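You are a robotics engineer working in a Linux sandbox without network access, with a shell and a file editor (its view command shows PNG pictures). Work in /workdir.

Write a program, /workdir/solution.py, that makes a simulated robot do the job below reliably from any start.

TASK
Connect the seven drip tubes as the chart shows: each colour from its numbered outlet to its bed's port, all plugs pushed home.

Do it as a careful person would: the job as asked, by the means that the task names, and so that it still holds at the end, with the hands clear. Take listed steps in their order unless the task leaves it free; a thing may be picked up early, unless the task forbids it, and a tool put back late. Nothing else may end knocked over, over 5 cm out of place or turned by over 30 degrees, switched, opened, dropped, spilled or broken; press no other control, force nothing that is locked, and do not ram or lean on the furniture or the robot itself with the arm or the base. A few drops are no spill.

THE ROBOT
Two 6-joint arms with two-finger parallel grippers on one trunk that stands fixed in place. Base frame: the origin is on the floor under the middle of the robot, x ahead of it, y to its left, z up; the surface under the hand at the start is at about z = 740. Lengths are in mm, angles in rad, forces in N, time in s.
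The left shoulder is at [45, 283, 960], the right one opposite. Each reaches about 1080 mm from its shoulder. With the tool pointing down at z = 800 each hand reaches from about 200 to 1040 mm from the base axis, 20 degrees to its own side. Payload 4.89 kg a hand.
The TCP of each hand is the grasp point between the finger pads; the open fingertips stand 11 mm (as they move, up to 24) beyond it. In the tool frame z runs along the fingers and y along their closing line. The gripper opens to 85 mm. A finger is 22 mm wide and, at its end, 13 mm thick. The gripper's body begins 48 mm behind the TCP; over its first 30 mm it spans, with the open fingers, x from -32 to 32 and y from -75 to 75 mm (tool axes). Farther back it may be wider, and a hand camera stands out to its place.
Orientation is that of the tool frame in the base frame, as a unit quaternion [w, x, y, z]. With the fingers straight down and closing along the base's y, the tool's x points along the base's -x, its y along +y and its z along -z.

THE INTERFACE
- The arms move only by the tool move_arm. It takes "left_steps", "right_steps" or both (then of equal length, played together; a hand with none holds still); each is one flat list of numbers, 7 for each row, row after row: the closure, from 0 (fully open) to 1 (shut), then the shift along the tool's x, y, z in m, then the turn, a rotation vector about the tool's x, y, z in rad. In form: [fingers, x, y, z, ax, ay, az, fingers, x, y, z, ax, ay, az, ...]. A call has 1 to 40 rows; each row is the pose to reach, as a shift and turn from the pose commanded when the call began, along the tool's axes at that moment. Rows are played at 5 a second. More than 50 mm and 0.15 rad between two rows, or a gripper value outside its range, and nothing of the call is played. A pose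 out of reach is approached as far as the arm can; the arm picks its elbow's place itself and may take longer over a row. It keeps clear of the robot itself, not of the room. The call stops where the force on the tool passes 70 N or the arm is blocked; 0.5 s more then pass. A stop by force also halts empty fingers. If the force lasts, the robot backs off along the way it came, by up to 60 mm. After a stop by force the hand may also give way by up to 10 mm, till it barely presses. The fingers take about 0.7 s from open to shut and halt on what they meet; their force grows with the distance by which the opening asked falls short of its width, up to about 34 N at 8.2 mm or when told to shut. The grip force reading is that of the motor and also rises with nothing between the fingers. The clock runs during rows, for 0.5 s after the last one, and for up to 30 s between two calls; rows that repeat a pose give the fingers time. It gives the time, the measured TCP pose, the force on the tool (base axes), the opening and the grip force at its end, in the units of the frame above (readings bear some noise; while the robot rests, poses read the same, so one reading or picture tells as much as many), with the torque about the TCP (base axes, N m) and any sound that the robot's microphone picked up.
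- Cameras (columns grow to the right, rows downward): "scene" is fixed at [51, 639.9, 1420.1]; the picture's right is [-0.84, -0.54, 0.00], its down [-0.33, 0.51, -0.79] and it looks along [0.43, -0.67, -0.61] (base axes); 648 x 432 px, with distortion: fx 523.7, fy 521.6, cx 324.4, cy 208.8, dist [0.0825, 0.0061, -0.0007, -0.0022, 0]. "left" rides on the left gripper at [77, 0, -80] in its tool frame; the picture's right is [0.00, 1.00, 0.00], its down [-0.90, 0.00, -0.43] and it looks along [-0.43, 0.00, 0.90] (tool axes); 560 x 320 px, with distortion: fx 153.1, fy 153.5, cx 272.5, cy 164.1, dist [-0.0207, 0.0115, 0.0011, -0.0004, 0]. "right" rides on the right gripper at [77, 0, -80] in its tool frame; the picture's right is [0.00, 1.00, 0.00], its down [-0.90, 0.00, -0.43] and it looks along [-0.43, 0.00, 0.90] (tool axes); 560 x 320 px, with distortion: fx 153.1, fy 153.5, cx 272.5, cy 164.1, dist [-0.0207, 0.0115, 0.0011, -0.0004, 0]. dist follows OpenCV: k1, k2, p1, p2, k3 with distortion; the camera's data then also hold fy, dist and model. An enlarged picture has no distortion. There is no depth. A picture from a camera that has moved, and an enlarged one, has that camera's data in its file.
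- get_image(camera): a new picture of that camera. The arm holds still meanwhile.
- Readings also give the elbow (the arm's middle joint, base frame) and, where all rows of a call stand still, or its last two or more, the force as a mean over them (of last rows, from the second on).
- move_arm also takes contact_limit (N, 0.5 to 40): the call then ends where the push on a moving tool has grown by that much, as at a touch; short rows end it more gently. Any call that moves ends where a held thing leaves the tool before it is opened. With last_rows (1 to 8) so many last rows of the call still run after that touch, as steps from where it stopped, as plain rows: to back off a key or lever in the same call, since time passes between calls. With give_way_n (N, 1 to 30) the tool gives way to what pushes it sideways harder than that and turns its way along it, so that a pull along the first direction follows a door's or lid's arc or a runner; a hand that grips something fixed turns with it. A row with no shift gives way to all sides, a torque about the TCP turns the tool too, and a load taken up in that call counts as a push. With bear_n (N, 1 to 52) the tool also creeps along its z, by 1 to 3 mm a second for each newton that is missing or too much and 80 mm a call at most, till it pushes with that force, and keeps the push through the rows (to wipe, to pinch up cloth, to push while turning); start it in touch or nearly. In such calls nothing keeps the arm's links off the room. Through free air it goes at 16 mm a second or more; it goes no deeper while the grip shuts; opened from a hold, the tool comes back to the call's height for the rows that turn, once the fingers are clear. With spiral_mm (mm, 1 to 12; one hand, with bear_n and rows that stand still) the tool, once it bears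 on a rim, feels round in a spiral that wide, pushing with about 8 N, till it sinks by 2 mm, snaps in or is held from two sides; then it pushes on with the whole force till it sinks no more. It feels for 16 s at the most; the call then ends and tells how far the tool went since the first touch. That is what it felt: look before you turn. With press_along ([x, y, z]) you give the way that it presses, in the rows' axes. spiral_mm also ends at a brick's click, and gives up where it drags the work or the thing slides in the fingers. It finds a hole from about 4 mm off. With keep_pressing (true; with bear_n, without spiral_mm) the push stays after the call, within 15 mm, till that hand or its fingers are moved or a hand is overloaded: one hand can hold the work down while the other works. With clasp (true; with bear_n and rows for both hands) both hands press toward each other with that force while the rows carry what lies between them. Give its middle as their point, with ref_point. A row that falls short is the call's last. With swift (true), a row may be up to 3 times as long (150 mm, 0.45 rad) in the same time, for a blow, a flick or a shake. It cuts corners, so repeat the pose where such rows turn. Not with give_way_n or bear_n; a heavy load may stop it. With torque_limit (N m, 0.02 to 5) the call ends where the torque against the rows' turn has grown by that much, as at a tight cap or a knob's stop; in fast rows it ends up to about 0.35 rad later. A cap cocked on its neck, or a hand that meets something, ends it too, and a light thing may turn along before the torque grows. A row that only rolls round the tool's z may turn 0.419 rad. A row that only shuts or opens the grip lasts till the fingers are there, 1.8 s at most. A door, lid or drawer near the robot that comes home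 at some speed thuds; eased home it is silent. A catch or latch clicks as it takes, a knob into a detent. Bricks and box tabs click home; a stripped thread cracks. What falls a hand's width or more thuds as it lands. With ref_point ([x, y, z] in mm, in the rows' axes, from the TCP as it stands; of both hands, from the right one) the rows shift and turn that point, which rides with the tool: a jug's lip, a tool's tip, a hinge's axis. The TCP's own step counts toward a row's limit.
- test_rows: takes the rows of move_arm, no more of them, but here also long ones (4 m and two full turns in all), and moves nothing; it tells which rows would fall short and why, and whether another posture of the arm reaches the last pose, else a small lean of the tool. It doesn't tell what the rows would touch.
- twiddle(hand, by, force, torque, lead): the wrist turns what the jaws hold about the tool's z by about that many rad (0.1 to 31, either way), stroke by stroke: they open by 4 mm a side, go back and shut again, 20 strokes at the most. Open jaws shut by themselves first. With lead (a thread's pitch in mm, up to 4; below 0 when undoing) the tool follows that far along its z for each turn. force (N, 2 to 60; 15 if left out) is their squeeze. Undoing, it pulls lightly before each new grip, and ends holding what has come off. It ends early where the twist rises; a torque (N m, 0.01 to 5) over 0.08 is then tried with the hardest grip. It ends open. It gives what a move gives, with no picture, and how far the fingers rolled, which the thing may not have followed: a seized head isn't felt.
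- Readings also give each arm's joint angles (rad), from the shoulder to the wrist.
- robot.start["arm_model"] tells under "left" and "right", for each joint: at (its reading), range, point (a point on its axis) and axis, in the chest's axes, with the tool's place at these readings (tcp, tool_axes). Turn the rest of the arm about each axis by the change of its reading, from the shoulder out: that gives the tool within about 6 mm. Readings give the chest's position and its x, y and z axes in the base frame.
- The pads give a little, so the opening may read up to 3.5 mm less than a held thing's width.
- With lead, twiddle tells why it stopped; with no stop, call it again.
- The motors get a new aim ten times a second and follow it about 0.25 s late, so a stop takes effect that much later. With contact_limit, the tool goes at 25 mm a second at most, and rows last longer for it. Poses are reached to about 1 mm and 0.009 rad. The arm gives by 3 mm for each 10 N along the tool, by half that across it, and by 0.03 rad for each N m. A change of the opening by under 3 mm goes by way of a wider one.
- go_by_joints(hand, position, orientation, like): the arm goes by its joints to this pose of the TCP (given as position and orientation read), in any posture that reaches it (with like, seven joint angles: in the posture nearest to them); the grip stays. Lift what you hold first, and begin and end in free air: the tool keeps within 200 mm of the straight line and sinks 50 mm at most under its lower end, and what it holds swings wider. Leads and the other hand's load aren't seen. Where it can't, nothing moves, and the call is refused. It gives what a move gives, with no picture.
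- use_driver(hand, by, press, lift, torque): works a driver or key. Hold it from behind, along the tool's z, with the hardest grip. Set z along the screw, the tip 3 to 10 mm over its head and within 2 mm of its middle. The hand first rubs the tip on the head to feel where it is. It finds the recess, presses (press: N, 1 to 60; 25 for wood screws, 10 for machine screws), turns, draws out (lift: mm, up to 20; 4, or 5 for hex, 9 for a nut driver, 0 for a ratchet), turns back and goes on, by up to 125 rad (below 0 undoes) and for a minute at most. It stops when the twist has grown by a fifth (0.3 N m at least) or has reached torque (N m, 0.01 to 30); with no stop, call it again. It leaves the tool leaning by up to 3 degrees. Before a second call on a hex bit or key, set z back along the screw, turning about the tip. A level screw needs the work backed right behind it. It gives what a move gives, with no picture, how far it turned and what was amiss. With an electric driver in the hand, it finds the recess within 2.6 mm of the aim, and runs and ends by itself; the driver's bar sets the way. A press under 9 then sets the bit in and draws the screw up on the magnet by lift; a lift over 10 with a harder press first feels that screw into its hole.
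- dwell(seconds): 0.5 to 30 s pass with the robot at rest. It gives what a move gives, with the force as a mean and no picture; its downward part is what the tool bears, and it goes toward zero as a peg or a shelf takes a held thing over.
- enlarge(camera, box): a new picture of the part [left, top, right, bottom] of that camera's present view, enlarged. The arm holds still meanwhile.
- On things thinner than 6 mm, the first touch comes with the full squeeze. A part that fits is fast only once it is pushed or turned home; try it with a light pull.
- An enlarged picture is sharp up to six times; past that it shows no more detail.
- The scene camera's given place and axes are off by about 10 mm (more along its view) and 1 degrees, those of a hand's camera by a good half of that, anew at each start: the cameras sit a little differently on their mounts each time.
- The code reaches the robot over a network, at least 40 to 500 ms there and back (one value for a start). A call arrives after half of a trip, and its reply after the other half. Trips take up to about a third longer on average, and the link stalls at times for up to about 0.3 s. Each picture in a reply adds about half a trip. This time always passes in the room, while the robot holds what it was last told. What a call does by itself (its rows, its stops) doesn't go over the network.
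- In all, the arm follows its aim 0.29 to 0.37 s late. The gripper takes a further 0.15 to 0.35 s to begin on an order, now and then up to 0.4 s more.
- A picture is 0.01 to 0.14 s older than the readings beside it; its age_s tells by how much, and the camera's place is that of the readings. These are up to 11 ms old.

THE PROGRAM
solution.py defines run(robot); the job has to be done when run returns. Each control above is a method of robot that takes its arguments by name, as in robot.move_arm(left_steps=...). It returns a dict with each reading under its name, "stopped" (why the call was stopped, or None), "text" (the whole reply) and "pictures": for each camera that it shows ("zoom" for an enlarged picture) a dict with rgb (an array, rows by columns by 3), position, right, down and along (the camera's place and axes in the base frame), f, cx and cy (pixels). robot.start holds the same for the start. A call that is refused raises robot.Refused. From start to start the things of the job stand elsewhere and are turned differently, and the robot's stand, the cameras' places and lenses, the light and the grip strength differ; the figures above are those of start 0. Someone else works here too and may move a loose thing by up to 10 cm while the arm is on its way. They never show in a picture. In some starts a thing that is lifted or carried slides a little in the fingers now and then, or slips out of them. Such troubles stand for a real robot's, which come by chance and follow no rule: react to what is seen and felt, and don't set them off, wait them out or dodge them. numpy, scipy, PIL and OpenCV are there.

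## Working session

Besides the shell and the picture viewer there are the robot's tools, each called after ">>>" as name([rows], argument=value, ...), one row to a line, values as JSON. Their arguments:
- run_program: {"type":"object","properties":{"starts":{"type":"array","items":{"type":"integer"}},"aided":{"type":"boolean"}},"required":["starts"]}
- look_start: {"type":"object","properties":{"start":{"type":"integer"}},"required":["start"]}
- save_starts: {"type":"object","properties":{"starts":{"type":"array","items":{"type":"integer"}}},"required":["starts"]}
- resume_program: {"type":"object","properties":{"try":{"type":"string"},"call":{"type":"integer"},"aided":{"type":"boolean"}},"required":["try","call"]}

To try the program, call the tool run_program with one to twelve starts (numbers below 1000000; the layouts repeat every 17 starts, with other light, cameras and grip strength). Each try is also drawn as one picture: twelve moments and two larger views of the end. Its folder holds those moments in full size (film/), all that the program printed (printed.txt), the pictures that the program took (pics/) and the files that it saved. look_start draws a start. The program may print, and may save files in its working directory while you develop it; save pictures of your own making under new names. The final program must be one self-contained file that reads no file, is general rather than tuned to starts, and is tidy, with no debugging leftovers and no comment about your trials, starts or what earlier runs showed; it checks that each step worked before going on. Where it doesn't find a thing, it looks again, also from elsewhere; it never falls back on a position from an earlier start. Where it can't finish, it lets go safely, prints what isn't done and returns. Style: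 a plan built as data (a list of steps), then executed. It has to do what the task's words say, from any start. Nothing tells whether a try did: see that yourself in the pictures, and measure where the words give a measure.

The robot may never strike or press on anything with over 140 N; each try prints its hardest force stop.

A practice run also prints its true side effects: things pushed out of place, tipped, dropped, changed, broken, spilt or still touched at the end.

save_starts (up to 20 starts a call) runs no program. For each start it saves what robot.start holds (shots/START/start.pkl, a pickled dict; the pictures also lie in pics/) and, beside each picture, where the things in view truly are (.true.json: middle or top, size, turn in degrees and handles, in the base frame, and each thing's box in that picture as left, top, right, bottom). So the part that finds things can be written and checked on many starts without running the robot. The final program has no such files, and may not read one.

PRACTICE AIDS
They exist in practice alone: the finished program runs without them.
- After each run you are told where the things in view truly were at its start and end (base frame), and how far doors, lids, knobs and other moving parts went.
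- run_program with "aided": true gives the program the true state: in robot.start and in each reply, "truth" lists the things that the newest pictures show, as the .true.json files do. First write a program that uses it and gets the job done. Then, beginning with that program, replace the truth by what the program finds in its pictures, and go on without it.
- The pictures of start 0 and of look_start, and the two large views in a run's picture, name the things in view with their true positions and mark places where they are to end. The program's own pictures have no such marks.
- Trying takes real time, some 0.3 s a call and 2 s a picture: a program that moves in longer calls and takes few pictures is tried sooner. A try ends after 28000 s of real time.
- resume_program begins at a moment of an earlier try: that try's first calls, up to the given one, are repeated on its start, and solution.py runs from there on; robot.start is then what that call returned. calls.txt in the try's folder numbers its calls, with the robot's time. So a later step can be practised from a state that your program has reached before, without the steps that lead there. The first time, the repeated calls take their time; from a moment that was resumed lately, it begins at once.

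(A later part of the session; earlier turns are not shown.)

>>> run_program(starts=[17,19,22,25,26,28,29,30,31,37,38,40])

```text
start 17: the program ran to its end; ended at 1678 s after 719 calls; force stops 0; side effects: none; picture: runs/027_start17/film.png
truly, at the start (base frame, mm): red drip tube middle [416.0, 104.0, 744.0]; red plug middle [517.0, 88.0, 747.0], turned -85.0 degrees; red plug middle [513.0, 136.0, 747.0], turned -85.0 degrees; blue drip tube middle [385.0, -27.0, 744.0]; blue plug middle [489.0, -44.0, 747.0], turned -85.0 degrees; blue plug middle [474.0, 27.0, 747.0], turned -74.0 degrees; yellow drip tube middle [390.0, 308.0, 744.0]; yellow plug middle [488.0, 294.0, 747.0], turned -91.0 degrees; yellow plug middle [489.0, 342.0, 747.0], turned -91.0 degrees; green drip tube middle [391.0, 175.0, 744.0]; green plug middle [493.0, 184.0, 747.0], turned -71.0 degrees; green plug middle [478.0, 229.0, 747.0], turned -72.0 degrees; orange drip tube middle [268.0, -189.0, 744.0]; orange plug middle [369.0, -176.0, 747.0], turned -96.0 degrees; orange plug middle [364.0, -223.0, 747.0], turned -96.0 degrees; purple drip tube middle [405.0, -137.0, 744.0]
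truly, at the end (base frame, mm): red drip tube middle [440.0, 163.0, 783.0]; red plug middle [533.0, 235.0, 790.0], turned 91.0 degrees; red plug middle [533.0, 90.0, 790.0], turned 90.0 degrees; blue drip tube middle [454.0, 164.0, 791.0]; blue plug middle [533.0, 50.0, 790.0], turned -91.0 degrees; blue plug middle [533.0, 275.0, 790.0], turned -89.0 degrees; yellow drip tube middle [446.0, 105.0, 788.0]; yellow plug middle [533.0, 195.0, 790.0], turned 92.0 degrees; yellow plug middle [533.0, 10.0, 790.0], turned 90.0 degrees; green drip tube middle [445.0, 64.0, 785.0]; green plug middle [533.0, -30.0, 790.0], turned -90.0 degrees; green plug middle [533.0, 155.0, 790.0], turned -89.0 degrees; orange drip tube middle [440.0, -144.0, 781.0]; orange plug middle [533.0, -70.0, 790.0], turned -90.0 degrees; orange plug middle [533.0, -215.0, 790.0], turned -91.0 degrees; purple drip tube middle [446.0, -204.0, 781.0]
plug_in: the yellow plug does not find port HEDGE
pick_up_tube: the white tube is no longer where it was seen
plug_in: the orange plug does not find port 5
pick_up_tube: the fingers missed the blue tube

start 19: the program ran to its end; ended at 1132 s after 480 calls; force stops 1, the hardest at 70 N; side effects: none; picture: runs/027_start19/film.png
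truly, at the start (base frame, mm): red drip tube middle [477.0, 174.0, 744.0]; red plug middle [570.0, 134.0, 747.0], turned -99.0 degrees; red plug middle [578.0, 181.0, 747.0], turned -99.0 degrees; blue drip tube middle [498.0, -157.0, 744.0]; blue plug middle [581.0, -217.0, 747.0], turned -112.0 degrees; blue plug middle [599.0, -173.0, 747.0], turned -112.0 degrees; yellow drip tube middle [340.0, 169.0, 745.0]; yellow plug middle [447.0, 177.0, 748.0], turned -70.0 degrees; yellow plug middle [406.0, 256.0, 747.0], turned -52.0 degrees; green drip tube middle [380.0, 55.0, 744.0]; green plug middle [475.0, 17.0, 747.0], turned -98.0 degrees; green plug middle [481.0, 65.0, 747.0], turned -98.0 degrees; orange drip tube middle [508.0, -260.0, 744.0]; orange plug middle [609.0, -271.0, 747.0], turned -110.0 degrees; orange plug middle [593.0, -316.0, 747.0], turned -110.0 degrees; purple drip tube middle [320.0, -281.0, 744.0]
truly, at the end (base frame, mm): red drip tube middle [539.0, 114.0, 789.0]; red plug middle [633.0, 40.0, 790.0], turned -90.0 degrees; red plug middle [633.0, 185.0, 790.0], turned -89.0 degrees; blue drip tube middle [553.0, 114.0, 794.0]; blue plug middle [633.0, 225.0, 790.0], turned 91.0 degrees; blue plug middle [633.0, 0.0, 790.0], turned 89.0 degrees; yellow drip tube middle [545.0, 52.0, 786.0]; yellow plug middle [633.0, 145.0, 790.0], turned 91.0 degrees; yellow plug middle [633.0, -40.0, 790.0], turned 90.0 degrees; green drip tube middle [546.0, 12.0, 782.0]; green plug middle [633.0, 105.0, 790.0], turned 91.0 degrees; green plug middle [633.0, -80.0, 790.0], turned 90.0 degrees; orange drip tube middle [541.0, -195.0, 779.0]; orange plug middle [633.0, -120.0, 790.0], turned -90.0 degrees; orange plug middle [633.0, -265.0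, 790.0], turned -91.0 degrees; purple drip tube middle [545.0, -253.0, 792.0]

start 22: the program ran to its end; ended at 1120 s after 480 calls; force stops 0; side effects: none; picture: runs/027_start22/film.png
truly, at the start (base frame, mm): red drip tube middle [510.0, 278.0, 744.0]; red plug middle [610.0, 258.0, 747.0], turned -88.0 degrees; red plug middle [609.0, 306.0, 747.0], turned -88.0 degrees; blue drip tube middle [482.0, 115.0, 750.0]; blue plug middle [553.0, 51.0, 748.0], turned 39.0 degrees; blue plug middle [571.0, 75.0, 748.0], turned 73.0 degrees; yellow drip tube middle [546.0, 379.0, 744.0]; yellow plug middle [640.0, 383.0, 747.0], turned -87.0 degrees; yellow plug middle [637.0, 431.0, 747.0], turned -87.0 degrees; green drip tube middle [483.0, 121.0, 746.0]; green plug middle [581.0, 163.0, 747.0], turned -51.0 degrees; green plug middle [523.0, 219.0, 748.0], turned -38.0 degrees; orange drip tube middle [521.0, -133.0, 747.0]; orange plug middle [585.0, -52.0, 747.0], turned -56.0 degrees; orange plug middle [611.0, -92.0, 747.0], turned -56.0 degrees; purple drip tube middle [475.0, -231.0, 744.0]
truly, at the end (base frame, mm): red drip tube middle [540.0, 213.0, 785.0]; red plug middle [633.0, 285.0, 790.0], turned 91.0 degrees; red plug middle [633.0, 140.0, 790.0], turned 90.0 degrees; blue drip tube middle [553.0, 213.0, 792.0]; blue plug middle [633.0, 325.0, 790.0], turned 91.0 degrees; blue plug middle [633.0, 100.0, 790.0], turned 89.0 degrees; yellow drip tube middle [546.0, 159.0, 786.0]; yellow plug middle [633.0, 245.0, 790.0], turned 91.0 degrees; yellow plug middle [633.0, 60.0, 790.0], turned 89.0 degrees; green drip tube middle [545.0, 116.0, 789.0]; green plug middle [633.0, 20.0, 790.0], turned -90.0 degrees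; green plug middle [633.0, 205.0, 790.0], turned -89.0 degrees; orange drip tube middle [540.0, -97.0, 782.0]; orange plug middle [634.0, -20.0, 790.0], turned -90.0 degrees; orange plug middle [632.0, -164.0, 790.0], turned -92.0 degrees; purple drip tube middle [545.0, -152.0, 789.0]

start 25: the program ran to its end; ended at 1006 s after 501 calls; force stops 0; side effects: none; picture: runs/027_start25/film.png
truly, at the start (base frame, mm): red drip tube middle [416.0, 100.0, 744.0]; red plug middle [508.0, 57.0, 747.0], turned -102.0 degrees; red plug middle [518.0, 104.0, 747.0], turned -102.0 degrees; blue drip tube middle [412.0, -81.0, 747.0]; blue plug middle [513.0, -83.0, 748.0], turned -77.0 degrees; blue plug middle [502.0, -36.0, 747.0], turned -77.0 degrees; yellow drip tube middle [399.0, 252.0, 744.0]; yellow plug middle [488.0, 210.0, 747.0], turned -108.0 degrees; yellow plug middle [503.0, 255.0, 747.0], turned -108.0 degrees; green drip tube middle [298.0, -50.0, 744.0]; green plug middle [400.0, -61.0, 747.0], turned -83.0 degrees; green plug middle [393.0, -13.0, 747.0], turned -83.0 degrees; orange drip tube middle [409.0, -255.0, 744.0]; orange plug middle [502.0, -217.0, 747.0], turned -83.0 degrees; orange plug middle [512.0, -272.0, 747.0], turned -86.0 degrees; purple drip tube middle [370.0, -306.0, 748.0]
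truly, at the end (base frame, mm): red drip tube middle [439.0, 114.0, 788.0]; red plug middle [533.0, 40.0, 790.0], turned -90.0 degrees; red plug middle [533.0, 185.0, 790.0], turned -89.0 degrees; blue drip tube middle [452.0, 114.0, 783.0]; blue plug middle [533.0, 1.0, 790.0], turned -92.0 degrees; blue plug middle [533.0, 225.0, 790.0], turned -88.0 degrees; yellow drip tube middle [446.0, 55.0, 779.0]; yellow plug middle [533.0, 145.0, 790.0], turned 92.0 degrees; yellow plug middle [534.0, -40.0, 790.0], turned 90.0 degrees; green drip tube middle [445.0, 13.0, 786.0]; green plug middle [534.0, -80.0, 790.0], turned -90.0 degrees; green plug middle [533.0, 105.0, 790.0], turned -88.0 degrees; orange drip tube middle [440.0, -192.0, 787.0]; orange plug middle [533.0, -264.0, 790.0], turned 89.0 degrees; orange plug middle [534.0, -120.0, 790.0], turned 90.0 degrees; purple drip tube middle [446.0, -252.0, 783.0]

start 26: the program ran to its end; ended at 1215 s after 607 calls; force stops 0; side effects: none; picture: runs/027_start26/film.png
truly, at the start (base frame, mm): red drip tube middle [560.0, 311.0, 744.0]; red plug middle [651.0, 351.0, 747.0], turned -58.0 degrees; red plug middle [626.0, 392.0, 747.0], turned -58.0 degrees; blue drip tube middle [557.0, -6.0, 750.0]; blue plug middle [659.0, -6.0, 748.0], turned -77.0 degrees; blue plug middle [648.0, 39.0, 748.0], turned -77.0 degrees; yellow drip tube middle [417.0, 379.0, 744.0]; yellow plug middle [499.0, 319.0, 747.0], turned -112.0 degrees; yellow plug middle [518.0, 363.0, 747.0], turned -113.0 degrees; green drip tube middle [508.0, 140.0, 744.0]; green plug middle [600.0, 184.0, 747.0], turned -51.0 degrees; green plug middle [569.0, 221.0, 747.0], turned -51.0 degrees; orange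 drip tube middle [389.0, -91.0, 745.0]; orange plug middle [486.0, -61.0, 750.0], turned -86.0 degrees; orange plug middle [489.0, -100.0, 747.0], turned -82.0 degrees; purple drip tube middle [496.0, -55.0, 748.0]
truly, at the end (base frame, mm): red drip tube middle [591.0, 261.0, 778.0]; red plug middle [683.0, 190.0, 790.0], turned -90.0 degrees; red plug middle [683.0, 335.0, 790.0], turned -89.0 degrees; blue drip tube middle [603.0, 263.0, 789.0]; blue plug middle [683.0, 150.0, 790.0], turned -91.0 degrees; blue plug middle [683.0, 374.0, 790.0], turned -88.0 degrees; yellow drip tube middle [595.0, 202.0, 785.0]; yellow plug middle [683.0, 295.0, 790.0], turned 92.0 degrees; yellow plug middle [683.0, 110.0, 790.0], turned 90.0 degrees; green drip tube middle [596.0, 164.0, 779.0]; green plug middle [683.0, 70.0, 790.0], turned -91.0 degrees; green plug middle [683.0, 255.0, 790.0], turned -89.0 degrees; orange drip tube middle [591.0, -44.0, 776.0]; orange plug middle [683.0, 30.0, 790.0], turned -90.0 degrees; orange plug middle [683.0, -115.0, 790.0], turned -91.0 degrees; purple drip tube middle [600.0, -97.0, 798.0]

start 28: the program ran to its end; ended at 1020 s after 486 calls; force stops 0; side effects: none; picture: runs/027_start28/film.png
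truly, at the start (base frame, mm): red drip tube middle [298.0, 184.0, 744.0]; red plug middle [384.0, 129.0, 747.0], turned -109.0 degrees; red plug middle [400.0, 174.0, 747.0], turned -109.0 degrees; blue drip tube middle [356.0, -2.0, 744.0]; blue plug middle [453.0, -33.0, 747.0], turned -94.0 degrees; blue plug middle [457.0, 15.0, 747.0], turned -94.0 degrees; yellow drip tube middle [460.0, 195.0, 744.0]; yellow plug middle [559.0, 162.0, 747.0], turned -87.0 degrees; yellow plug middle [556.0, 210.0, 747.0], turned -87.0 degrees; green drip tube middle [447.0, 97.0, 744.0]; green plug middle [544.0, 74.0, 747.0], turned -95.0 degrees; green plug middle [548.0, 122.0, 747.0], turned -95.0 degrees; orange drip tube middle [454.0, -96.0, 744.0]; orange plug middle [551.0, -125.0, 747.0], turned -121.0 degrees; orange plug middle [527.0, -167.0, 747.0], turned -121.0 degrees; purple drip tube middle [443.0, -305.0, 744.0]
truly, at the end (base frame, mm): red drip tube middle [489.0, 164.0, 789.0]; red plug middle [583.0, 90.0, 790.0], turned -90.0 degrees; red plug middle [583.0, 235.0, 790.0], turned -89.0 degrees; blue drip tube middle [503.0, 163.0, 784.0]; blue plug middle [583.0, 51.0, 790.0], turned -91.0 degrees; blue plug middle [583.0, 275.0, 790.0], turned -88.0 degrees; yellow drip tube middle [496.0, 107.0, 781.0]; yellow plug middle [583.0, 10.0, 790.0], turned -90.0 degrees; yellow plug middle [583.0, 195.0, 790.0], turned -89.0 degrees; green drip tube middle [496.0, 62.0, 774.0]; green plug middle [583.0, -29.0, 789.0], turned -91.0 degrees; green plug middle [583.0, 155.0, 790.0], turned -89.0 degrees; orange drip tube middle [490.0, -146.0, 789.0]; orange plug middle [583.0, -70.0, 790.0], turned -90.0 degrees; orange plug middle [583.0, -214.0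, 790.0], turned -91.0 degrees; purple drip tube middle [495.0, -202.0, 787.0]

start 29: the program ran to its end; ended at 977 s after 502 calls; force stops 0; side effects: none; picture: runs/027_start29/film.png
truly, at the start (base frame, mm): red drip tube middle [456.0, 342.0, 744.0]; red plug middle [552.0, 310.0, 747.0], turned -95.0 degrees; red plug middle [556.0, 356.0, 747.0], turned -96.0 degrees; blue drip tube middle [459.0, 244.0, 744.0]; blue plug middle [546.0, 191.0, 747.0], turned -108.0 degrees; blue plug middle [560.0, 237.0, 747.0], turned -108.0 degrees; yellow drip tube middle [476.0, 413.0, 748.0]; yellow plug middle [486.0, 518.0, 748.0], turned 161.0 degrees; yellow plug middle [556.0, 483.0, 748.0], turned 146.0 degrees; green drip tube middle [394.0, 136.0, 744.0]; green plug middle [473.0, 71.0, 747.0], turned -115.0 degrees; green plug middle [494.0, 115.0, 747.0], turned -116.0 degrees; orange drip tube middle [474.0, -111.0, 746.0]; orange plug middle [572.0, -117.0, 747.0], turned -100.0 degrees; orange plug middle [563.0, -167.0, 747.0], turned -103.0 degrees; purple drip tube middle [380.0, -94.0, 744.0]
truly, at the end (base frame, mm): red drip tube middle [490.0, 262.0, 784.0]; red plug middle [583.0, 335.0, 790.0], turned 92.0 degrees; red plug middle [583.0, 190.0, 790.0], turned 90.0 degrees; blue drip tube middle [503.0, 262.0, 793.0]; blue plug middle [583.0, 375.0, 790.0], turned 92.0 degrees; blue plug middle [583.0, 150.0, 790.0], turned 90.0 degrees; yellow drip tube middle [496.0, 204.0, 777.0]; yellow plug middle [583.0, 110.0, 790.0], turned -91.0 degrees; yellow plug middle [583.0, 295.0, 790.0], turned -89.0 degrees; green drip tube middle [495.0, 163.0, 785.0]; green plug middle [583.0, 70.0, 790.0], turned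 -91.0 degrees; green plug middle [583.0, 255.0, 790.0], turned -88.0 degrees; orange drip tube middle [510.0, -107.0, 752.0]; orange plug middle [419.0, -78.0, 751.0], turned -103.0 degrees; orange plug middle [409.0, -104.0, 749.0], turned -112.0 degrees; purple drip tube middle [495.0, -104.0, 788.0]
pick_up_tube: no loose tube was found
pick_up_tube: no loose tube was found
pick_up_tube: no loose tube was found
Not done: the orange tube from outlet 5 to LAWN.

start 30: the program ran to its end; ended at 997 s after 498 calls; force stops 1, the hardest at 70 N; side effects: none; picture: runs/027_start30/film.png
truly, at the start (base frame, mm): red drip tube middle [463.0, 47.0, 744.0]; red plug middle [561.0, 20.0, 747.0], turned -91.0 degrees; red plug middle [563.0, 68.0, 747.0], turned -92.0 degrees; blue drip tube middle [451.0, -45.0, 744.0]; blue plug middle [534.0, -104.0, 747.0], turned -112.0 degrees; blue plug middle [552.0, -59.0, 747.0], turned -112.0 degrees; yellow drip tube middle [271.0, 155.0, 744.0]; yellow plug middle [372.0, 170.0, 747.0], turned -68.0 degrees; yellow plug middle [354.0, 215.0, 747.0], turned -68.0 degrees; green drip tube middle [424.0, 145.0, 744.0]; green plug middle [508.0, 111.0, 747.0], turned -116.0 degrees; green plug middle [529.0, 154.0, 747.0], turned -116.0 degrees; orange drip tube middle [470.0, -321.0, 751.0]; orange plug middle [550.0, -259.0, 747.0], turned -65.0 degrees; orange plug middle [570.0, -302.0, 747.0], turned -65.0 degrees; purple drip tube middle [369.0, -298.0, 744.0]
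truly, at the end (base frame, mm): red drip tube middle [491.0, 114.0, 776.0]; red plug middle [583.0, 40.0, 790.0], turned -90.0 degrees; red plug middle [583.0, 185.0, 790.0], turned -89.0 degrees; blue drip tube middle [503.0, 113.0, 783.0]; blue plug middle [583.0, 0.0, 790.0], turned -91.0 degrees; blue plug middle [583.0, 225.0, 790.0], turned -88.0 degrees; yellow drip tube middle [495.0, 53.0, 786.0]; yellow plug middle [583.0, 145.0, 790.0], turned 91.0 degrees; yellow plug middle [583.0, -40.0, 790.0], turned 90.0 degrees; green drip tube middle [496.0, 8.0, 783.0]; green plug middle [583.0, -80.0, 790.0], turned -90.0 degrees; green plug middle [583.0, 105.0, 790.0], turned -90.0 degrees; orange drip tube middle [491.0, -193.0, 779.0]; orange plug middle [583.0, -265.0, 790.0], turned 89.0 degrees; orange plug middle [583.0, -120.0, 790.0], turned 90.0 degrees; purple drip tube middle [495.0, -252.0, 786.0]
pick_up_tube: the fingers missed the white tube

start 31: the program ran to its end; ended at 1026 s after 480 calls; force stops 0; side effects: none; picture: runs/027_start31/film.png
truly, at the start (base frame, mm): red drip tube middle [297.0, -8.0, 743.0]; red plug middle [398.0, -16.0, 747.0], turned -81.0 degrees; red plug middle [391.0, 31.0, 747.0], turned -81.0 degrees; blue drip tube middle [480.0, 8.0, 744.0]; blue plug middle [565.0, -48.0, 747.0], turned -110.0 degrees; blue plug middle [581.0, -3.0, 747.0], turned -110.0 degrees; yellow drip tube middle [528.0, 270.0, 744.0]; yellow plug middle [615.0, 257.0, 747.0], turned -105.0 degrees; yellow plug middle [628.0, 303.0, 747.0], turned -105.0 degrees; green drip tube middle [520.0, 147.0, 744.0]; green plug middle [618.0, 119.0, 747.0], turned -92.0 degrees; green plug middle [619.0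, 167.0, 747.0], turned -92.0 degrees; orange drip tube middle [521.0, -328.0, 750.0]; orange plug middle [604.0, -276.0, 748.0], turned -67.0 degrees; orange plug middle [623.0, -320.0, 747.0], turned -66.0 degrees; purple drip tube middle [433.0, -289.0, 744.0]
truly, at the end (base frame, mm): red drip tube middle [540.0, 114.0, 789.0]; red plug middle [633.0, 40.0, 790.0], turned -89.0 degrees; red plug middle [633.0, 185.0, 790.0], turned -89.0 degrees; blue drip tube middle [553.0, 112.0, 792.0]; blue plug middle [633.0, 0.0, 790.0], turned -91.0 degrees; blue plug middle [633.0, 225.0, 790.0], turned -88.0 degrees; yellow drip tube middle [547.0, 60.0, 789.0]; yellow plug middle [633.0, 145.0, 790.0], turned 92.0 degrees; yellow plug middle [633.0, -40.0, 790.0], turned 90.0 degrees; green drip tube middle [546.0, 13.0, 783.0]; green plug middle [633.0, 105.0, 790.0], turned 91.0 degrees; green plug middle [633.0, -80.0, 790.0], turned 89.0 degrees; orange drip tube middle [542.0, -198.0, 778.0]; orange plug middle [633.0, -265.0, 790.0], turned 89.0 degrees; orange plug middle [633.0, -120.0, 790.0], turned 90.0 degrees; purple drip tube middle [545.0, -252.0, 787.0]

start 37: the program ran to its end; ended at 1513 s after 606 calls; force stops 0; side effects: none; picture: runs/027_start37/film.png
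truly, at the start (base frame, mm): red drip tube middle [450.0, 127.0, 744.0]; red plug middle [530.0, 58.0, 747.0], turned -102.0 degrees; red plug middle [539.0, 105.0, 747.0], turned -101.0 degrees; blue drip tube middle [336.0, 32.0, 744.0]; blue plug middle [408.0, -43.0, 752.0], turned -122.0 degrees; blue plug middle [437.0, 13.0, 747.0], turned -116.0 degrees; yellow drip tube middle [388.0, 259.0, 744.0]; yellow plug middle [480.0, 216.0, 747.0], turned -101.0 degrees; yellow plug middle [490.0, 263.0, 747.0], turned -101.0 degrees; green drip tube middle [450.0, 250.0, 755.0]; green plug middle [401.0, 167.0, 752.0], turned -41.0 degrees; green plug middle [424.0, 158.0, 753.0], turned -7.0 degrees; orange drip tube middle [471.0, -193.0, 744.0]; orange plug middle [535.0, -114.0, 747.0], turned -53.0 degrees; orange plug middle [563.0, -152.0, 747.0], turned -52.0 degrees; purple drip tube middle [364.0, -245.0, 745.0]
truly, at the end (base frame, mm): red drip tube middle [492.0, 174.0, 786.0]; red plug middle [583.0, 90.0, 790.0], turned -90.0 degrees; red plug middle [583.0, 235.0, 790.0], turned -89.0 degrees; blue drip tube middle [503.0, 162.0, 792.0]; blue plug middle [583.0, 275.0, 790.0], turned 92.0 degrees; blue plug middle [583.0, 50.0, 790.0], turned 89.0 degrees; yellow drip tube middle [495.0, 104.0, 784.0]; yellow plug middle [583.0, 10.0, 790.0], turned -91.0 degrees; yellow plug middle [583.0, 195.0, 790.0], turned -89.0 degrees; green drip tube middle [495.0, 63.0, 792.0]; green plug middle [583.0, 155.0, 790.0], turned 91.0 degrees; green plug middle [584.0, -30.0, 790.0], turned 90.0 degrees; orange drip tube middle [490.0, -143.0, 782.0]; orange plug middle [584.0, -70.0, 790.0], turned -90.0 degrees; orange plug middle [584.0, -215.0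, 790.0], turned -90.0 degrees; purple drip tube middle [496.0, -202.0, 785.0]
take_plug: no green plug was seen dangling
take_plug: no green plug was seen dangling
take_plug: no green plug was seen dangling

start 38: the program ran to its end; ended at 1153 s after 484 calls; force stops 0; side effects: none; picture: runs/027_start38/film.png
truly, at the start (base frame, mm): red drip tube middle [409.0, 183.0, 744.0]; red plug middle [504.0, 147.0, 747.0], turned -97.0 degrees; red plug middle [510.0, 195.0, 747.0], turned -97.0 degrees; blue drip tube middle [422.0, -193.0, 744.0]; blue plug middle [516.0, -151.0, 747.0], turned -52.0 degrees; blue plug middle [479.0, -106.0, 747.0], turned -47.0 degrees; yellow drip tube middle [237.0, 234.0, 744.0]; yellow plug middle [315.0, 166.0, 747.0], turned -116.0 degrees; yellow plug middle [340.0, 225.0, 747.0], turned -110.0 degrees; green drip tube middle [424.0, 72.0, 744.0]; green plug middle [522.0, 45.0, 747.0], turned -92.0 degrees; green plug middle [524.0, 93.0, 747.0], turned -92.0 degrees; orange drip tube middle [402.0, -259.0, 746.0]; orange plug middle [488.0, -308.0, 748.0], turned -133.0 degrees; orange plug middle [470.0, -334.0, 747.0], turned -125.0 degrees; purple drip tube middle [249.0, -361.0, 744.0]
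truly, at the end (base frame, mm): red drip tube middle [440.0, 114.0, 785.0]; red plug middle [533.0, 185.0, 790.0], turned 91.0 degrees; red plug middle [533.0, 40.0, 790.0], turned 90.0 degrees; blue drip tube middle [453.0, 113.0, 791.0]; blue plug middle [533.0, 224.0, 790.0], turned 92.0 degrees; blue plug middle [533.0, 0.0, 790.0], turned 89.0 degrees; yellow drip tube middle [445.0, 54.0, 791.0]; yellow plug middle [533.0, -40.0, 790.0], turned -90.0 degrees; yellow plug middle [533.0, 145.0, 790.0], turned -89.0 degrees; green drip tube middle [446.0, 12.0, 781.0]; green plug middle [533.0, 105.0, 790.0], turned 91.0 degrees; green plug middle [533.0, -80.0, 790.0], turned 89.0 degrees; orange drip tube middle [441.0, -195.0, 776.0]; orange plug middle [534.0, -120.0, 790.0], turned -90.0 degrees; orange plug middle [533.0, -265.0, 790.0], turned -91.0 degrees; purple drip tube middle [446.0, -253.0, 785.0]

start 40: the program ran to its end; ended at 987 s after 483 calls; force stops 0; side effects: none; picture: runs/027_start40/film.png
truly, at the start (base frame, mm): red drip tube middle [357.0, 240.0, 746.0]; red plug middle [447.0, 191.0, 747.0], turned -105.0 degrees; red plug middle [456.0, 229.0, 748.0], turned -111.0 degrees; blue drip tube middle [517.0, 84.0, 745.0]; blue plug middle [607.0, 40.0, 747.0], turned -106.0 degrees; blue plug middle [620.0, 86.0, 747.0], turned -106.0 degrees; yellow drip tube middle [425.0, 276.0, 744.0]; yellow plug middle [517.0, 319.0, 747.0], turned -51.0 degrees; yellow plug middle [487.0, 357.0, 747.0], turned -51.0 degrees; green drip tube middle [454.0, 102.0, 744.0]; green plug middle [548.0, 64.0, 747.0], turned -99.0 degrees; green plug middle [556.0, 111.0, 747.0], turned -99.0 degrees; orange drip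 tube middle [523.0, -116.0, 746.0]; orange plug middle [596.0, -49.0, 747.0], turned -56.0 degrees; orange plug middle [623.0, -88.0, 747.0], turned -55.0 degrees; purple drip tube middle [388.0, -181.0, 744.0]
truly, at the end (base frame, mm): red drip tube middle [540.0, 264.0, 781.0]; red plug middle [633.0, 190.0, 790.0], turned -90.0 degrees; red plug middle [633.0, 335.0, 790.0], turned -89.0 degrees; blue drip tube middle [553.0, 264.0, 791.0]; blue plug middle [633.0, 375.0, 790.0], turned 92.0 degrees; blue plug middle [633.0, 150.0, 790.0], turned 90.0 degrees; yellow drip tube middle [545.0, 203.0, 782.0]; yellow plug middle [633.0, 110.0, 790.0], turned -90.0 degrees; yellow plug middle [633.0, 295.0, 790.0], turned -89.0 degrees; green drip tube middle [545.0, 164.0, 782.0]; green plug middle [633.0, 70.0, 790.0], turned -91.0 degrees; green plug middle [633.0, 255.0, 790.0], turned -89.0 degrees; orange drip tube middle [540.0, -41.0, 780.0]; orange plug middle [633.0, 30.0, 790.0], turned -90.0 degrees; orange plug middle [633.0, -115.0, 790.0], turned -91.0 degrees; purple drip tube middle [545.0, -103.0, 788.0]
```

```bash
cd /workdir; for s in 19 30; do echo "#### $s"; grep -n -E "70 N|blocked|passed" -B8 -A6 runs/027_start$s/out.txt | cut -c1-260; done
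```

```text
#### 19
379-   option purple 2 cov 0 cost 0.6 [-315.3 -174.4]
380-  pinch purple [-315.3 -174.4] [1.  0.1] views to 117
381-  reach True ('r', array([-330.3, -174.4,  -31. ]), array([ 3.1, -0. ,  0. ]))
382-  #354 t=822.2 r [-311.9 -174.    49.8] err [3.4 0.4 0.8] 0.3 F [0.3, 0.1, -0.4] op 16.1  
383-  #354 t=822.2 l [-170.9  408.8  312.9] err [-0.9 -0.9  2.9] 0.2 F [-0.2, 0.1, 0.2] op 16.7  
384-  recentre [7.9 1.4] [99.9  5.2]
385-  #356 t=824.6 r [-307.9 -173.2   35.3] err [-0.5 -0.2  1.3] 0.4 F [0.1, 0.5, 1.0] op 16.1  
386-  #357 t=827.6 r [-309.  -173.   -14.8] err [-1.6 -0.  -0.8] 0.4 F [-0.1, -0.2, 0.6] op 16.1  
387:  #358 t=830.0 r [-308.7 -172.7  -25.2] err [-1.3  0.3  4.8] 0.3 F [-0.4, 0.4, -0.2] op 16.1 stopped in row 8 (right hand): the force on the tool passed its limit at 70 N (the readings are from after the stop); the commanded pose is  
388-  #359 t=832.0 r [-308.6 -172.7  -25.2] err [0.1 0.  0. ] 0.1 F [0.0, -0.4, 0.5] op 5.7  
389-  #361 t=845.5 r [-250.4 -173.1  250.3] err [-0.4 -0.1  0.3] 0.2 F [-0.1, 0.3, -0.5] op 5.4  
390-== take_plug () purple call 361 cpu 95
391-  #362 t=847.3 l [-169.8  409.9  310.5] err [0.2 0.2 0.5] 0.2 F [0.7, -0.4, -1.0] op 39.6  
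392-  #363 t=851.5 r [-215.8   79.8  388.7] err [-0.8  0.1 -1.3] 0.4 F [1.2, -1.1, -0.2] op 5.3  
393-  #365 t=866.6 l [-281.   234.4  176.6] err [ 1.9  0.4 -0.3] 0.4 F [-0.2, 0.0, -0.7] op 39.6  
#### 30
316-  pinch white [-254.1 -124.9] [0.9 0.4] views to 101
317-  reach True ('r', array([-269.1, -124.9,  -31. ]), array([25.9, -0. ,  0. ]))
318-  #296 t=588.9 r [-253.5 -124.9   50.8] err [0.6 0.1 1.8] 0.2 F [0.7, 0.0, -0.2] op 16.6  
319-  #296 t=588.9 l [-170.   411.2  308.9] err [-0.   0.6 -1.1] 0.2 F [-0.4, -0.3, -0.6] op 17.1  
320-  recentre [-7.4 -3.1] [89.9 43.8]
321-  #298 t=590.5 r [-261.2 -126.6   35.1] err [0.3 1.4 1.1] 0.1 F [0.0, -0.9, -0.7] op 16.6  
322-  #299 t=593.2 r [-262.9 -127.3  -14.9] err [-1.4  0.7 -0.9] 0.2 F [0.6, 0.5, 0.4] op 16.6  
323-  #300 t=595.4 r [-261.3 -127.7  -24.9] err [0.2 0.3 5.1] 0.3 F [2.5, 1.1, 1.3] op 16.9 stopped in row 8 (right hand): the force on the tool changed by as much as was asked; the commanded pose now lies on the row's line, as far  
324:  #301 t=596.0 r [-261.3 -127.7  -24.8] err [0.  0.  0.1] 0.1 F [0.2, 0.0, -0.2] op 16.3 stopped in row 1 (right hand): the force on the tool passed its limit at 70 N (the readings are from after the stop); the commanded pose is  
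325-!! TROUBLE the fingers missed the white tube
326-== recover () white call 301 cpu 93
327-  #302 t=598.0 r [-285.8 -127.    39.7] err [ 0.5  0.7 -0.5] 0.1 F [1.0, -1.9, -0.9] op 5.1  
328-  #303 t=599.5 l [-170.   411.   308.9] err [0. 0. 0.] 0.0 F [-0.4, 1.0, 0.0] op 23.8  
329-  #304 t=600.4 l [-169.8  410.8  309.8] err [ 0.2  0.2 -0.2] 0.2 F [0.6, -0.5, -0.2] op 23.8  
330-== take_plug () white call 304 cpu 93
```

```bash
cd /workdir && grep -E "^== pick|option|pinch|TROUBLE" runs/027_start29/out.txt | cut -c1-150; cat t14.py
```

```text
== pick_up_tube () None call 27 cpu 10
   option red 2 cov 13 cost 0.6 [-169.5  249.7]
   option blue 2 cov 0 cost 0.3 [-155.8  155.3]
   option yellow 2 cov 0 cost 0.2 [-92.2 322.3]
   option green 2 cov 0 cost 0.0 [-203.9   99.2]
   option orange 2 cov 0 cost 2.9 [-180.8 -172.7]
   option purple 2 cov 5 cost 0.0 [-238.1 -182.7]
   option white 2 cov 0 cost 0.3 [-229.5  -98.2]
  pinch yellow [-92.2 322.3] [0.5 0.9] views to 22
== pick_up_tube () yellow call 94 cpu 28
   option red 2 cov 0 cost 0.4 [-155.5  247.3]
   option blue 2 cov 7 cost 1.3 [-102.8  140.8]
   option green 2 cov 0 cost 0.0 [-203.3   98.4]
   option orange 2 cov 0 cost 3.0 [-147.7 -141.7]
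   option purple 2 cov 5 cost 0.0 [-238.2 -183. ]
   option white 2 cov 0 cost 0.3 [-230.4  -99.5]
  pinch red [-155.5  247.3] [ 1.  -0.1] views to 43
== pick_up_tube () red call 161 cpu 46
   option blue 2 cov 70 cost 2.9 [-189.   168.8]
   option green 2 cov 0 cost 0.0 [-202.9   99.4]
   option orange 2 cov 0 cost 2.8 [-144.3 -142. ]
   option purple 2 cov 4 cost 0.0 [-238.2 -183. ]
   option white 2 cov 0 cost 0.3 [-230.7  -99.3]
  pinch green [-202.9   99.4] [ 0.9 -0.4] views to 64
== pick_up_tube () green call 228 cpu 60
   option blue 2 cov 30 cost 2.0 [-190.6  169.4]
   option orange 2 cov 0 cost 3.2 [-178.9 -175.3]
   option purple 2 cov 5 cost 0.1 [-236.3 -183.7]
   option white 2 cov 0 cost 0.3 [-230.7  -99.3]
  pinch white [-230.7  -99.3] [0.8 0.6] views to 85
== pick_up_tube () white call 306 cpu 78
   option blue 2 cov 29 cost 1.6 [-195.7  175.9]
   option orange 1 cov 29 cost 4.5 [-152.5 -140.9]
   option purple 2 cov 11 cost 0.0 [-221.3 -131.7]
  pinch purple [-221.3 -131.7] [ 1.  -0.3] views to 111
== pick_up_tube () purple call 373 cpu 92
   option blue 2 cov 38 cost 2.4 [-189.5  168.8]
   option orange 2 cov 11 cost 22.8 [-104.3 -192.5]
  pinch blue [-189.5  168.8] [ 0.7 -0.7] views to 132
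== pick_up_tube () blue call 437 cpu 110
   option orange 2 cov 10 cost 21.4 [-104.  -191.5]
   option orange 2 cov 9 cost 20.5 [ -90.  -196.3]
   option orange 2 cov 10 cost 24.6 [ -90.5 -149.7]
!! TROUBLE no loose tube was found
== pick_up_tube () None call 456 cpu 117
   option orange 2 cov 10 cost 22.7 [-104.1 -191.5]
   option orange 2 cov 9 cost 21.0 [ -90.3 -196.5]
   option orange 2 cov 11 cost 23.7 [ -13.  -175.7]
!! TROUBLE no loose tube was found
== pick_up_tube () None call 475 cpu 124
   option orange 2 cov 10 cost 22.5 [ -90.1 -194.6]
   option orange 2 cov 10 cost 20.2 [ -94.9 -195.2]
   option orange 2 cov 11 cost 23.5 [-114.1 -187.4]
!! TROUBLE no loose tube was found
from t5 import *
ims=[]
for a in sys.argv[1:]:
    d,n=a.split(':');L,V,m=runlog(d);n=int(n)
    S=[e for e in L if e['tag']=='state' and e['call']<=V[n]['call']][-1]['state']['seated']
    done=[c for c in CHART if set(CHART[c])<=S]
    im,o,B=draw([mk(V[k]['v']) for k in range(n-3,n+1)],m,[c for c in CHART if c not in done],done);print(a,o);ims.append(im)
save('a',ims,2)
```

View /workdir/runs/027_start29/film.png

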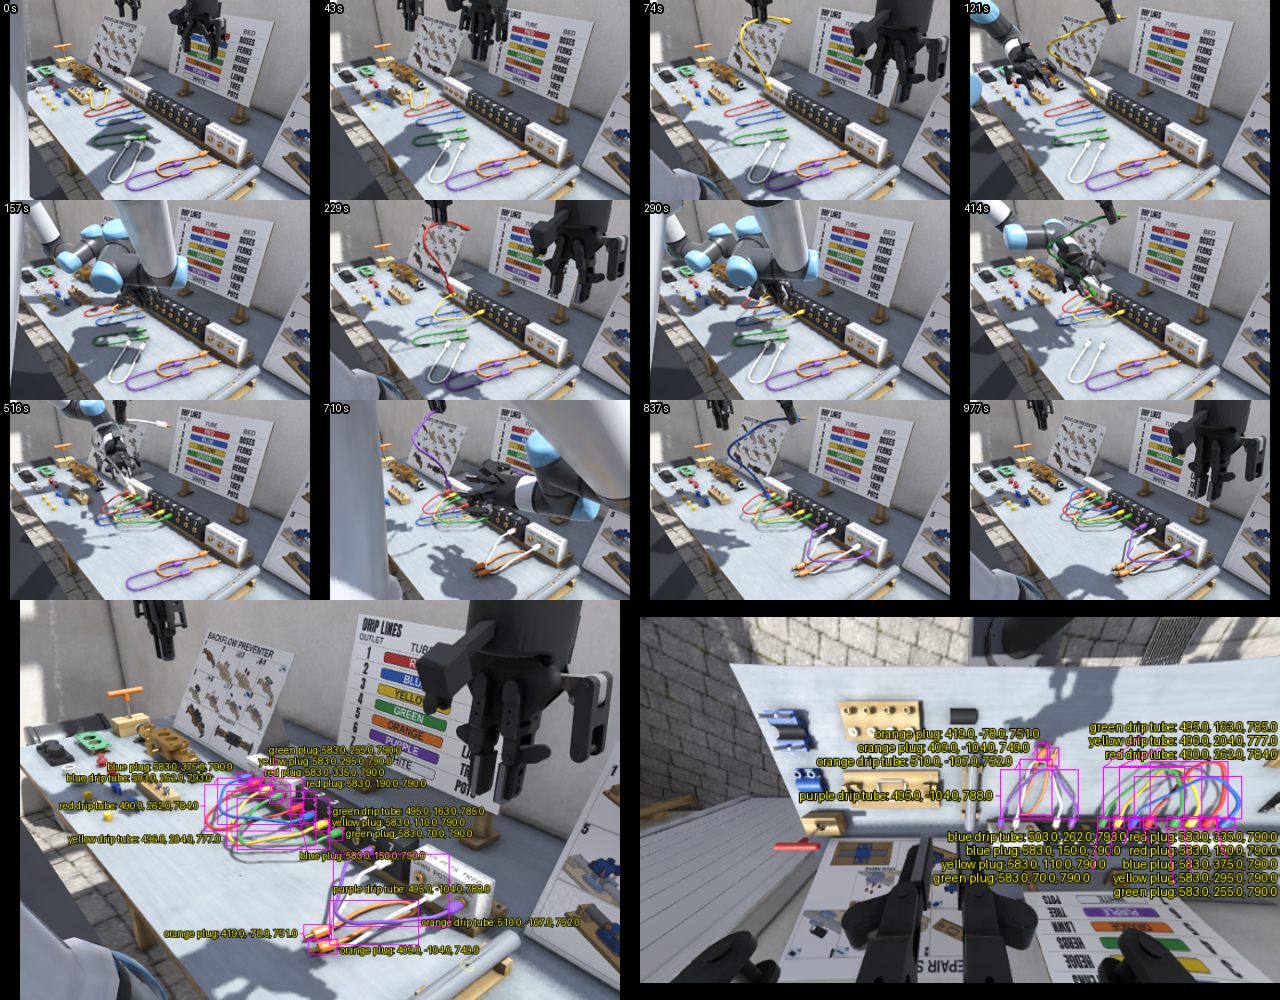

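```bash
cd /workdir && ls; ls runs/027_start29/film; python t14.py 027_start29:85 027_start29:111 027_start29:132 027_start29:153 2>&1 | tail -5 | cut -c1-300
```

```text
ba0.py
cal0.npy
devlib.py
e1.py
e2.py
e3.py
e4.py
e5.py
faults.py
kin.py
lean_test.py
mk.sh
mont.py
montage.py
obs.pkl
off.py
pics
plugdim.py
probe_reach.py
runs
shots
sm.sh
solution.py
src
src_v021
src_v022
src_v024
start0
t1.py
t10.py
t11.py
t12.py
t13.py
t14.py
t15.py
t16.py
t17.py
t18.py
t2.py
t3.py
t4.py
t5.py
t6.py
t7.py
t8.py
t9.py
v
00_0s.png
01_43s.png
02_74s.png
03_121s.png
04_157s.png
05_229s.png
06_290s.png
07_414s.png
08_516s.png
09_710s.png
10_837s.png
11_977s.png
027_start29:85 ['b2 30 2.0', 'o2 0 3.2', 'p2 5 0.1', 'w2 0 0.3']
027_start29:111 ['b2 29 1.6', 'o1 29 8.7', 'p2 11 0.0']
027_start29:132 ['b2 38 2.7', 'o2 11 31.8']
027_start29:153 ['o2 10 30.4']
```

```bash
cd /workdir && for s in 17 26 37 29 25; do echo "#### $s"; grep -E "^== plug_in|inhand|TROUBLE" runs/027_start$s/out.txt | awk '/^==/{if(n>1)print h, n, all; h=$3" "$4" "$6; n=0; all=""} /inhand/{n++; all=all" |"$0} /TROUBLE/{print} END{if(n>1)print h,n,all}' | sed 's/  */ /g; s/inhand //g' | cut -c1-420; done
```

```text
#### 17
('bed',) red 69 3 | 30 [ 3.73 -0. -2.86] 20.5 0.77 | 33 [ 3.87 0. -3.08] 20.6 0.79 | 36 [ 3.58 0. -2.72] 20.9 0.76
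('outlet',) purple 160 2 | 59 [ 0.85 -0. -2.33] 20.4 0.72 | 62 [ 0.55 -0. -2.36] 20.4 0.71
!! TROUBLE the yellow plug does not find port HEDGE
('bed',) yellow 221 6 | 77 [ 1.48 0. -4.49] 21.1 0.71 | 80 [ 1.76 0. -4.79] 21.5 0.74 | 83 [ 1.87 -0. -4.37] 21.1 0.74 | 86 [ 2.23 0. -4.58] 20.9 0.73 | 89 [ 1.87 0. -4.68] 20.8 0.75 | 92 [ 2.09 0. -4.11] 20.7 0.73
('bed',) yellow 270 2 | 95 [ 1.9 0. -4.36] 20.4 0.73 | 98 [ 1.7 0. -4.22] 20.7 0.71
!! TROUBLE the white tube is no longer where it was seen
('bed',) orange 354 3 | 122 [ 2.72 0. -0.71] 21.0 0.75 | 125 [3.37 0. 0.6 ] 23.4 0.55 | 128 [ 3.01 0. -0.46] 20.7 0.63
!! TROUBLE the orange plug does not find port 5
('outlet',) orange 381 6 | 132 [ 4.06 0. -3.29] 21.1 0.72 | 135 [ 3.85 0. -3.21] 21.5 0.72 | 138 [ 4.13 0. -3.24] 21.7 0.72 | 141 [ 4.34 0. -3.04] 20.8 0.72 | 144 [ 4.22 0. -2.9 ] 20.4 0.72 | 147 [ 4.34 0. -3.02] 20.5 0.73
('bed',) green 484 3 | 165 [ 4.1 0. -4.12] 21.3 0.75 | 168 [ 4.41 0. -3.93] 20.7 0.75 | 171 [ 4.12 0. -3.81] 20.5 0.76
!! TROUBLE the fingers missed the blue tube
('outlet',) white 614 3 | 209 [ 2.85 -0. -3.1 ] 22.0 0.72 | 212 [ 2.57 0. -3.25] 22.0 0.73 | 215 [ 2.73 0. -3.27] 22.1 0.73
#### 26
('bed',) red 69 5 | 30 [ 4.71 0. -8.24] 21.6 0.76 | 33 [ 4.74 0. -8.25] 21.6 0.54 | 36 [ 5.02 0. -8.29] 21.6 0.45 | 38 [ 4.13 0. -8.59] 22.1 0.76 | 41 [ 4.47 0. -8.16] 21.7 0.74
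('bed',) yellow 224 2 | 79 [ 2.36 0. -0.41] 20.7 0.75 | 82 [ 1.91 0. -0.42] 20.4 0.76
('outlet',) orange 307 2 | 105 [ 4.2 0. -5.12] 20.4 0.72 | 108 [ 4.35 -0. -5.23] 20.5 0.74
('outlet',) white 379 2 | 127 [ 0.64 -0. -3.89] 21.4 0.74 | 130 [ 0.91 0. -2.47] 18.2 0.73
('bed',) blue 440 6 | 145 [ 2.09 0. -2.93] 21.1 0.72 | 148 [ 2.05 -0. -3.07] 21.2 0.74 | 151 [ 2.15 0. -2.66] 20.0 0.73 | 154 [ 2.01 0. -2.79] 20.7 0.75 | 157 [ 2.13 0. -2.71] 20.7 0.75 | 160 [ 2.02 -0. -3.06] 20.0 0.72
('outlet',) blue 491 3 | 164 [-3.03 0. -1.07] 19.3 0.71 | 167 [-2.73 0. -0.31] 20.8 0.39 | 169 [-3.2 0. -1.06] 19.0 0.69
('bed',) purple 561 2 | 187 [ 3.89 -0. 1.05] 21.4 0.68 | 190 [4.01 0. 1.76] 20.4 0.7
('outlet',) purple 580 2 | 194 [ 1.58 0. -5.64] 21.9 0.75 | 197 [ 1.74 0. -5.67] 21.8 0.74
#### 37
('outlet',) white 92 2 | 40 [ 0.31 0. -0.84] 20.0 0.75 | 43 [-0.11 0. -1.27] 20.4 0.75
!! TROUBLE no green plug was seen dangling
!! TROUBLE no green plug was seen dangling
!! TROUBLE no green plug was seen dangling
#### 29
('outlet',) yellow 80 2 | 34 [2.95 0. 4.4 ] 34.3 0.5 | 36 [ 2.1 -0. -0.09] 19.7 0.72
('outlet',) red 147 2 | 55 [ 0.59 -0. 1.18] 36.0 0.47 | 57 [ 2.17 0. -2.87] 18.8 0.74
('outlet',) green 214 2 | 76 [-19.09 -0. -9.73] 58.9 0.56 | 78 [ 1.01 -0. -4.02] 19.5 0.74
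('bed',) white 270 4 | 93 [-12.54 -0. 11.89] 20.2 0.41 | 95 [-2.4 -0. 0.19] 20.6 0.74 | 98 [-10.27 0. 12.28] 18.5 0.43 | 100 [-2.72 0. 0.12] 20.6 0.73
('bed',) purple 348 2 | 119 [ 2.41 -0. 2.28] 29.2 0.42 | 121 [-1. 0. 0.07] 20.6 0.74
!! TROUBLE no loose tube was found
!! TROUBLE no loose tube was found
!! TROUBLE no loose tube was found
#### 25
('outlet',) yellow 80 2 | 34 [-0.27 0. -0.41] 22.2 0.3 | 36 [-0.49 0. -0.2 ] 21.4 0.72
('bed',) purple 136 2 | 51 [0.69 0. 0.02] 21.1 0.24 | 53 [1.19 0. 0.11] 20.5 0.75
('outlet',) blue 214 2 | 76 [-5.99 0. 3.34] 40.6 0.38 | 78 [1.25 0. 0.91] 19.2 0.73
('outlet',) green 281 2 | 97 [ 1.59 0. -0.32] 19.7 0.27 | 99 [ 1.26 -0. -0.56] 20.3 0.72
('bed',) white 337 2 | 114 [-3.8 0. 18.02] 3.3 0.38 | 116 [ 0.47 0. -0.73] 19.3 0.75
('bed',) orange 404 2 | 135 [ 2.63 -0. 0.95] 24.5 0.37 | 137 [ 2.29 0. -0.07] 20.6 0.76
('outlet',) red 482 2 | 160 [6.99 0. 6.84] 33.4 0.54 | 162 [ 1.49 0. -1.08] 16.8 0.79
```

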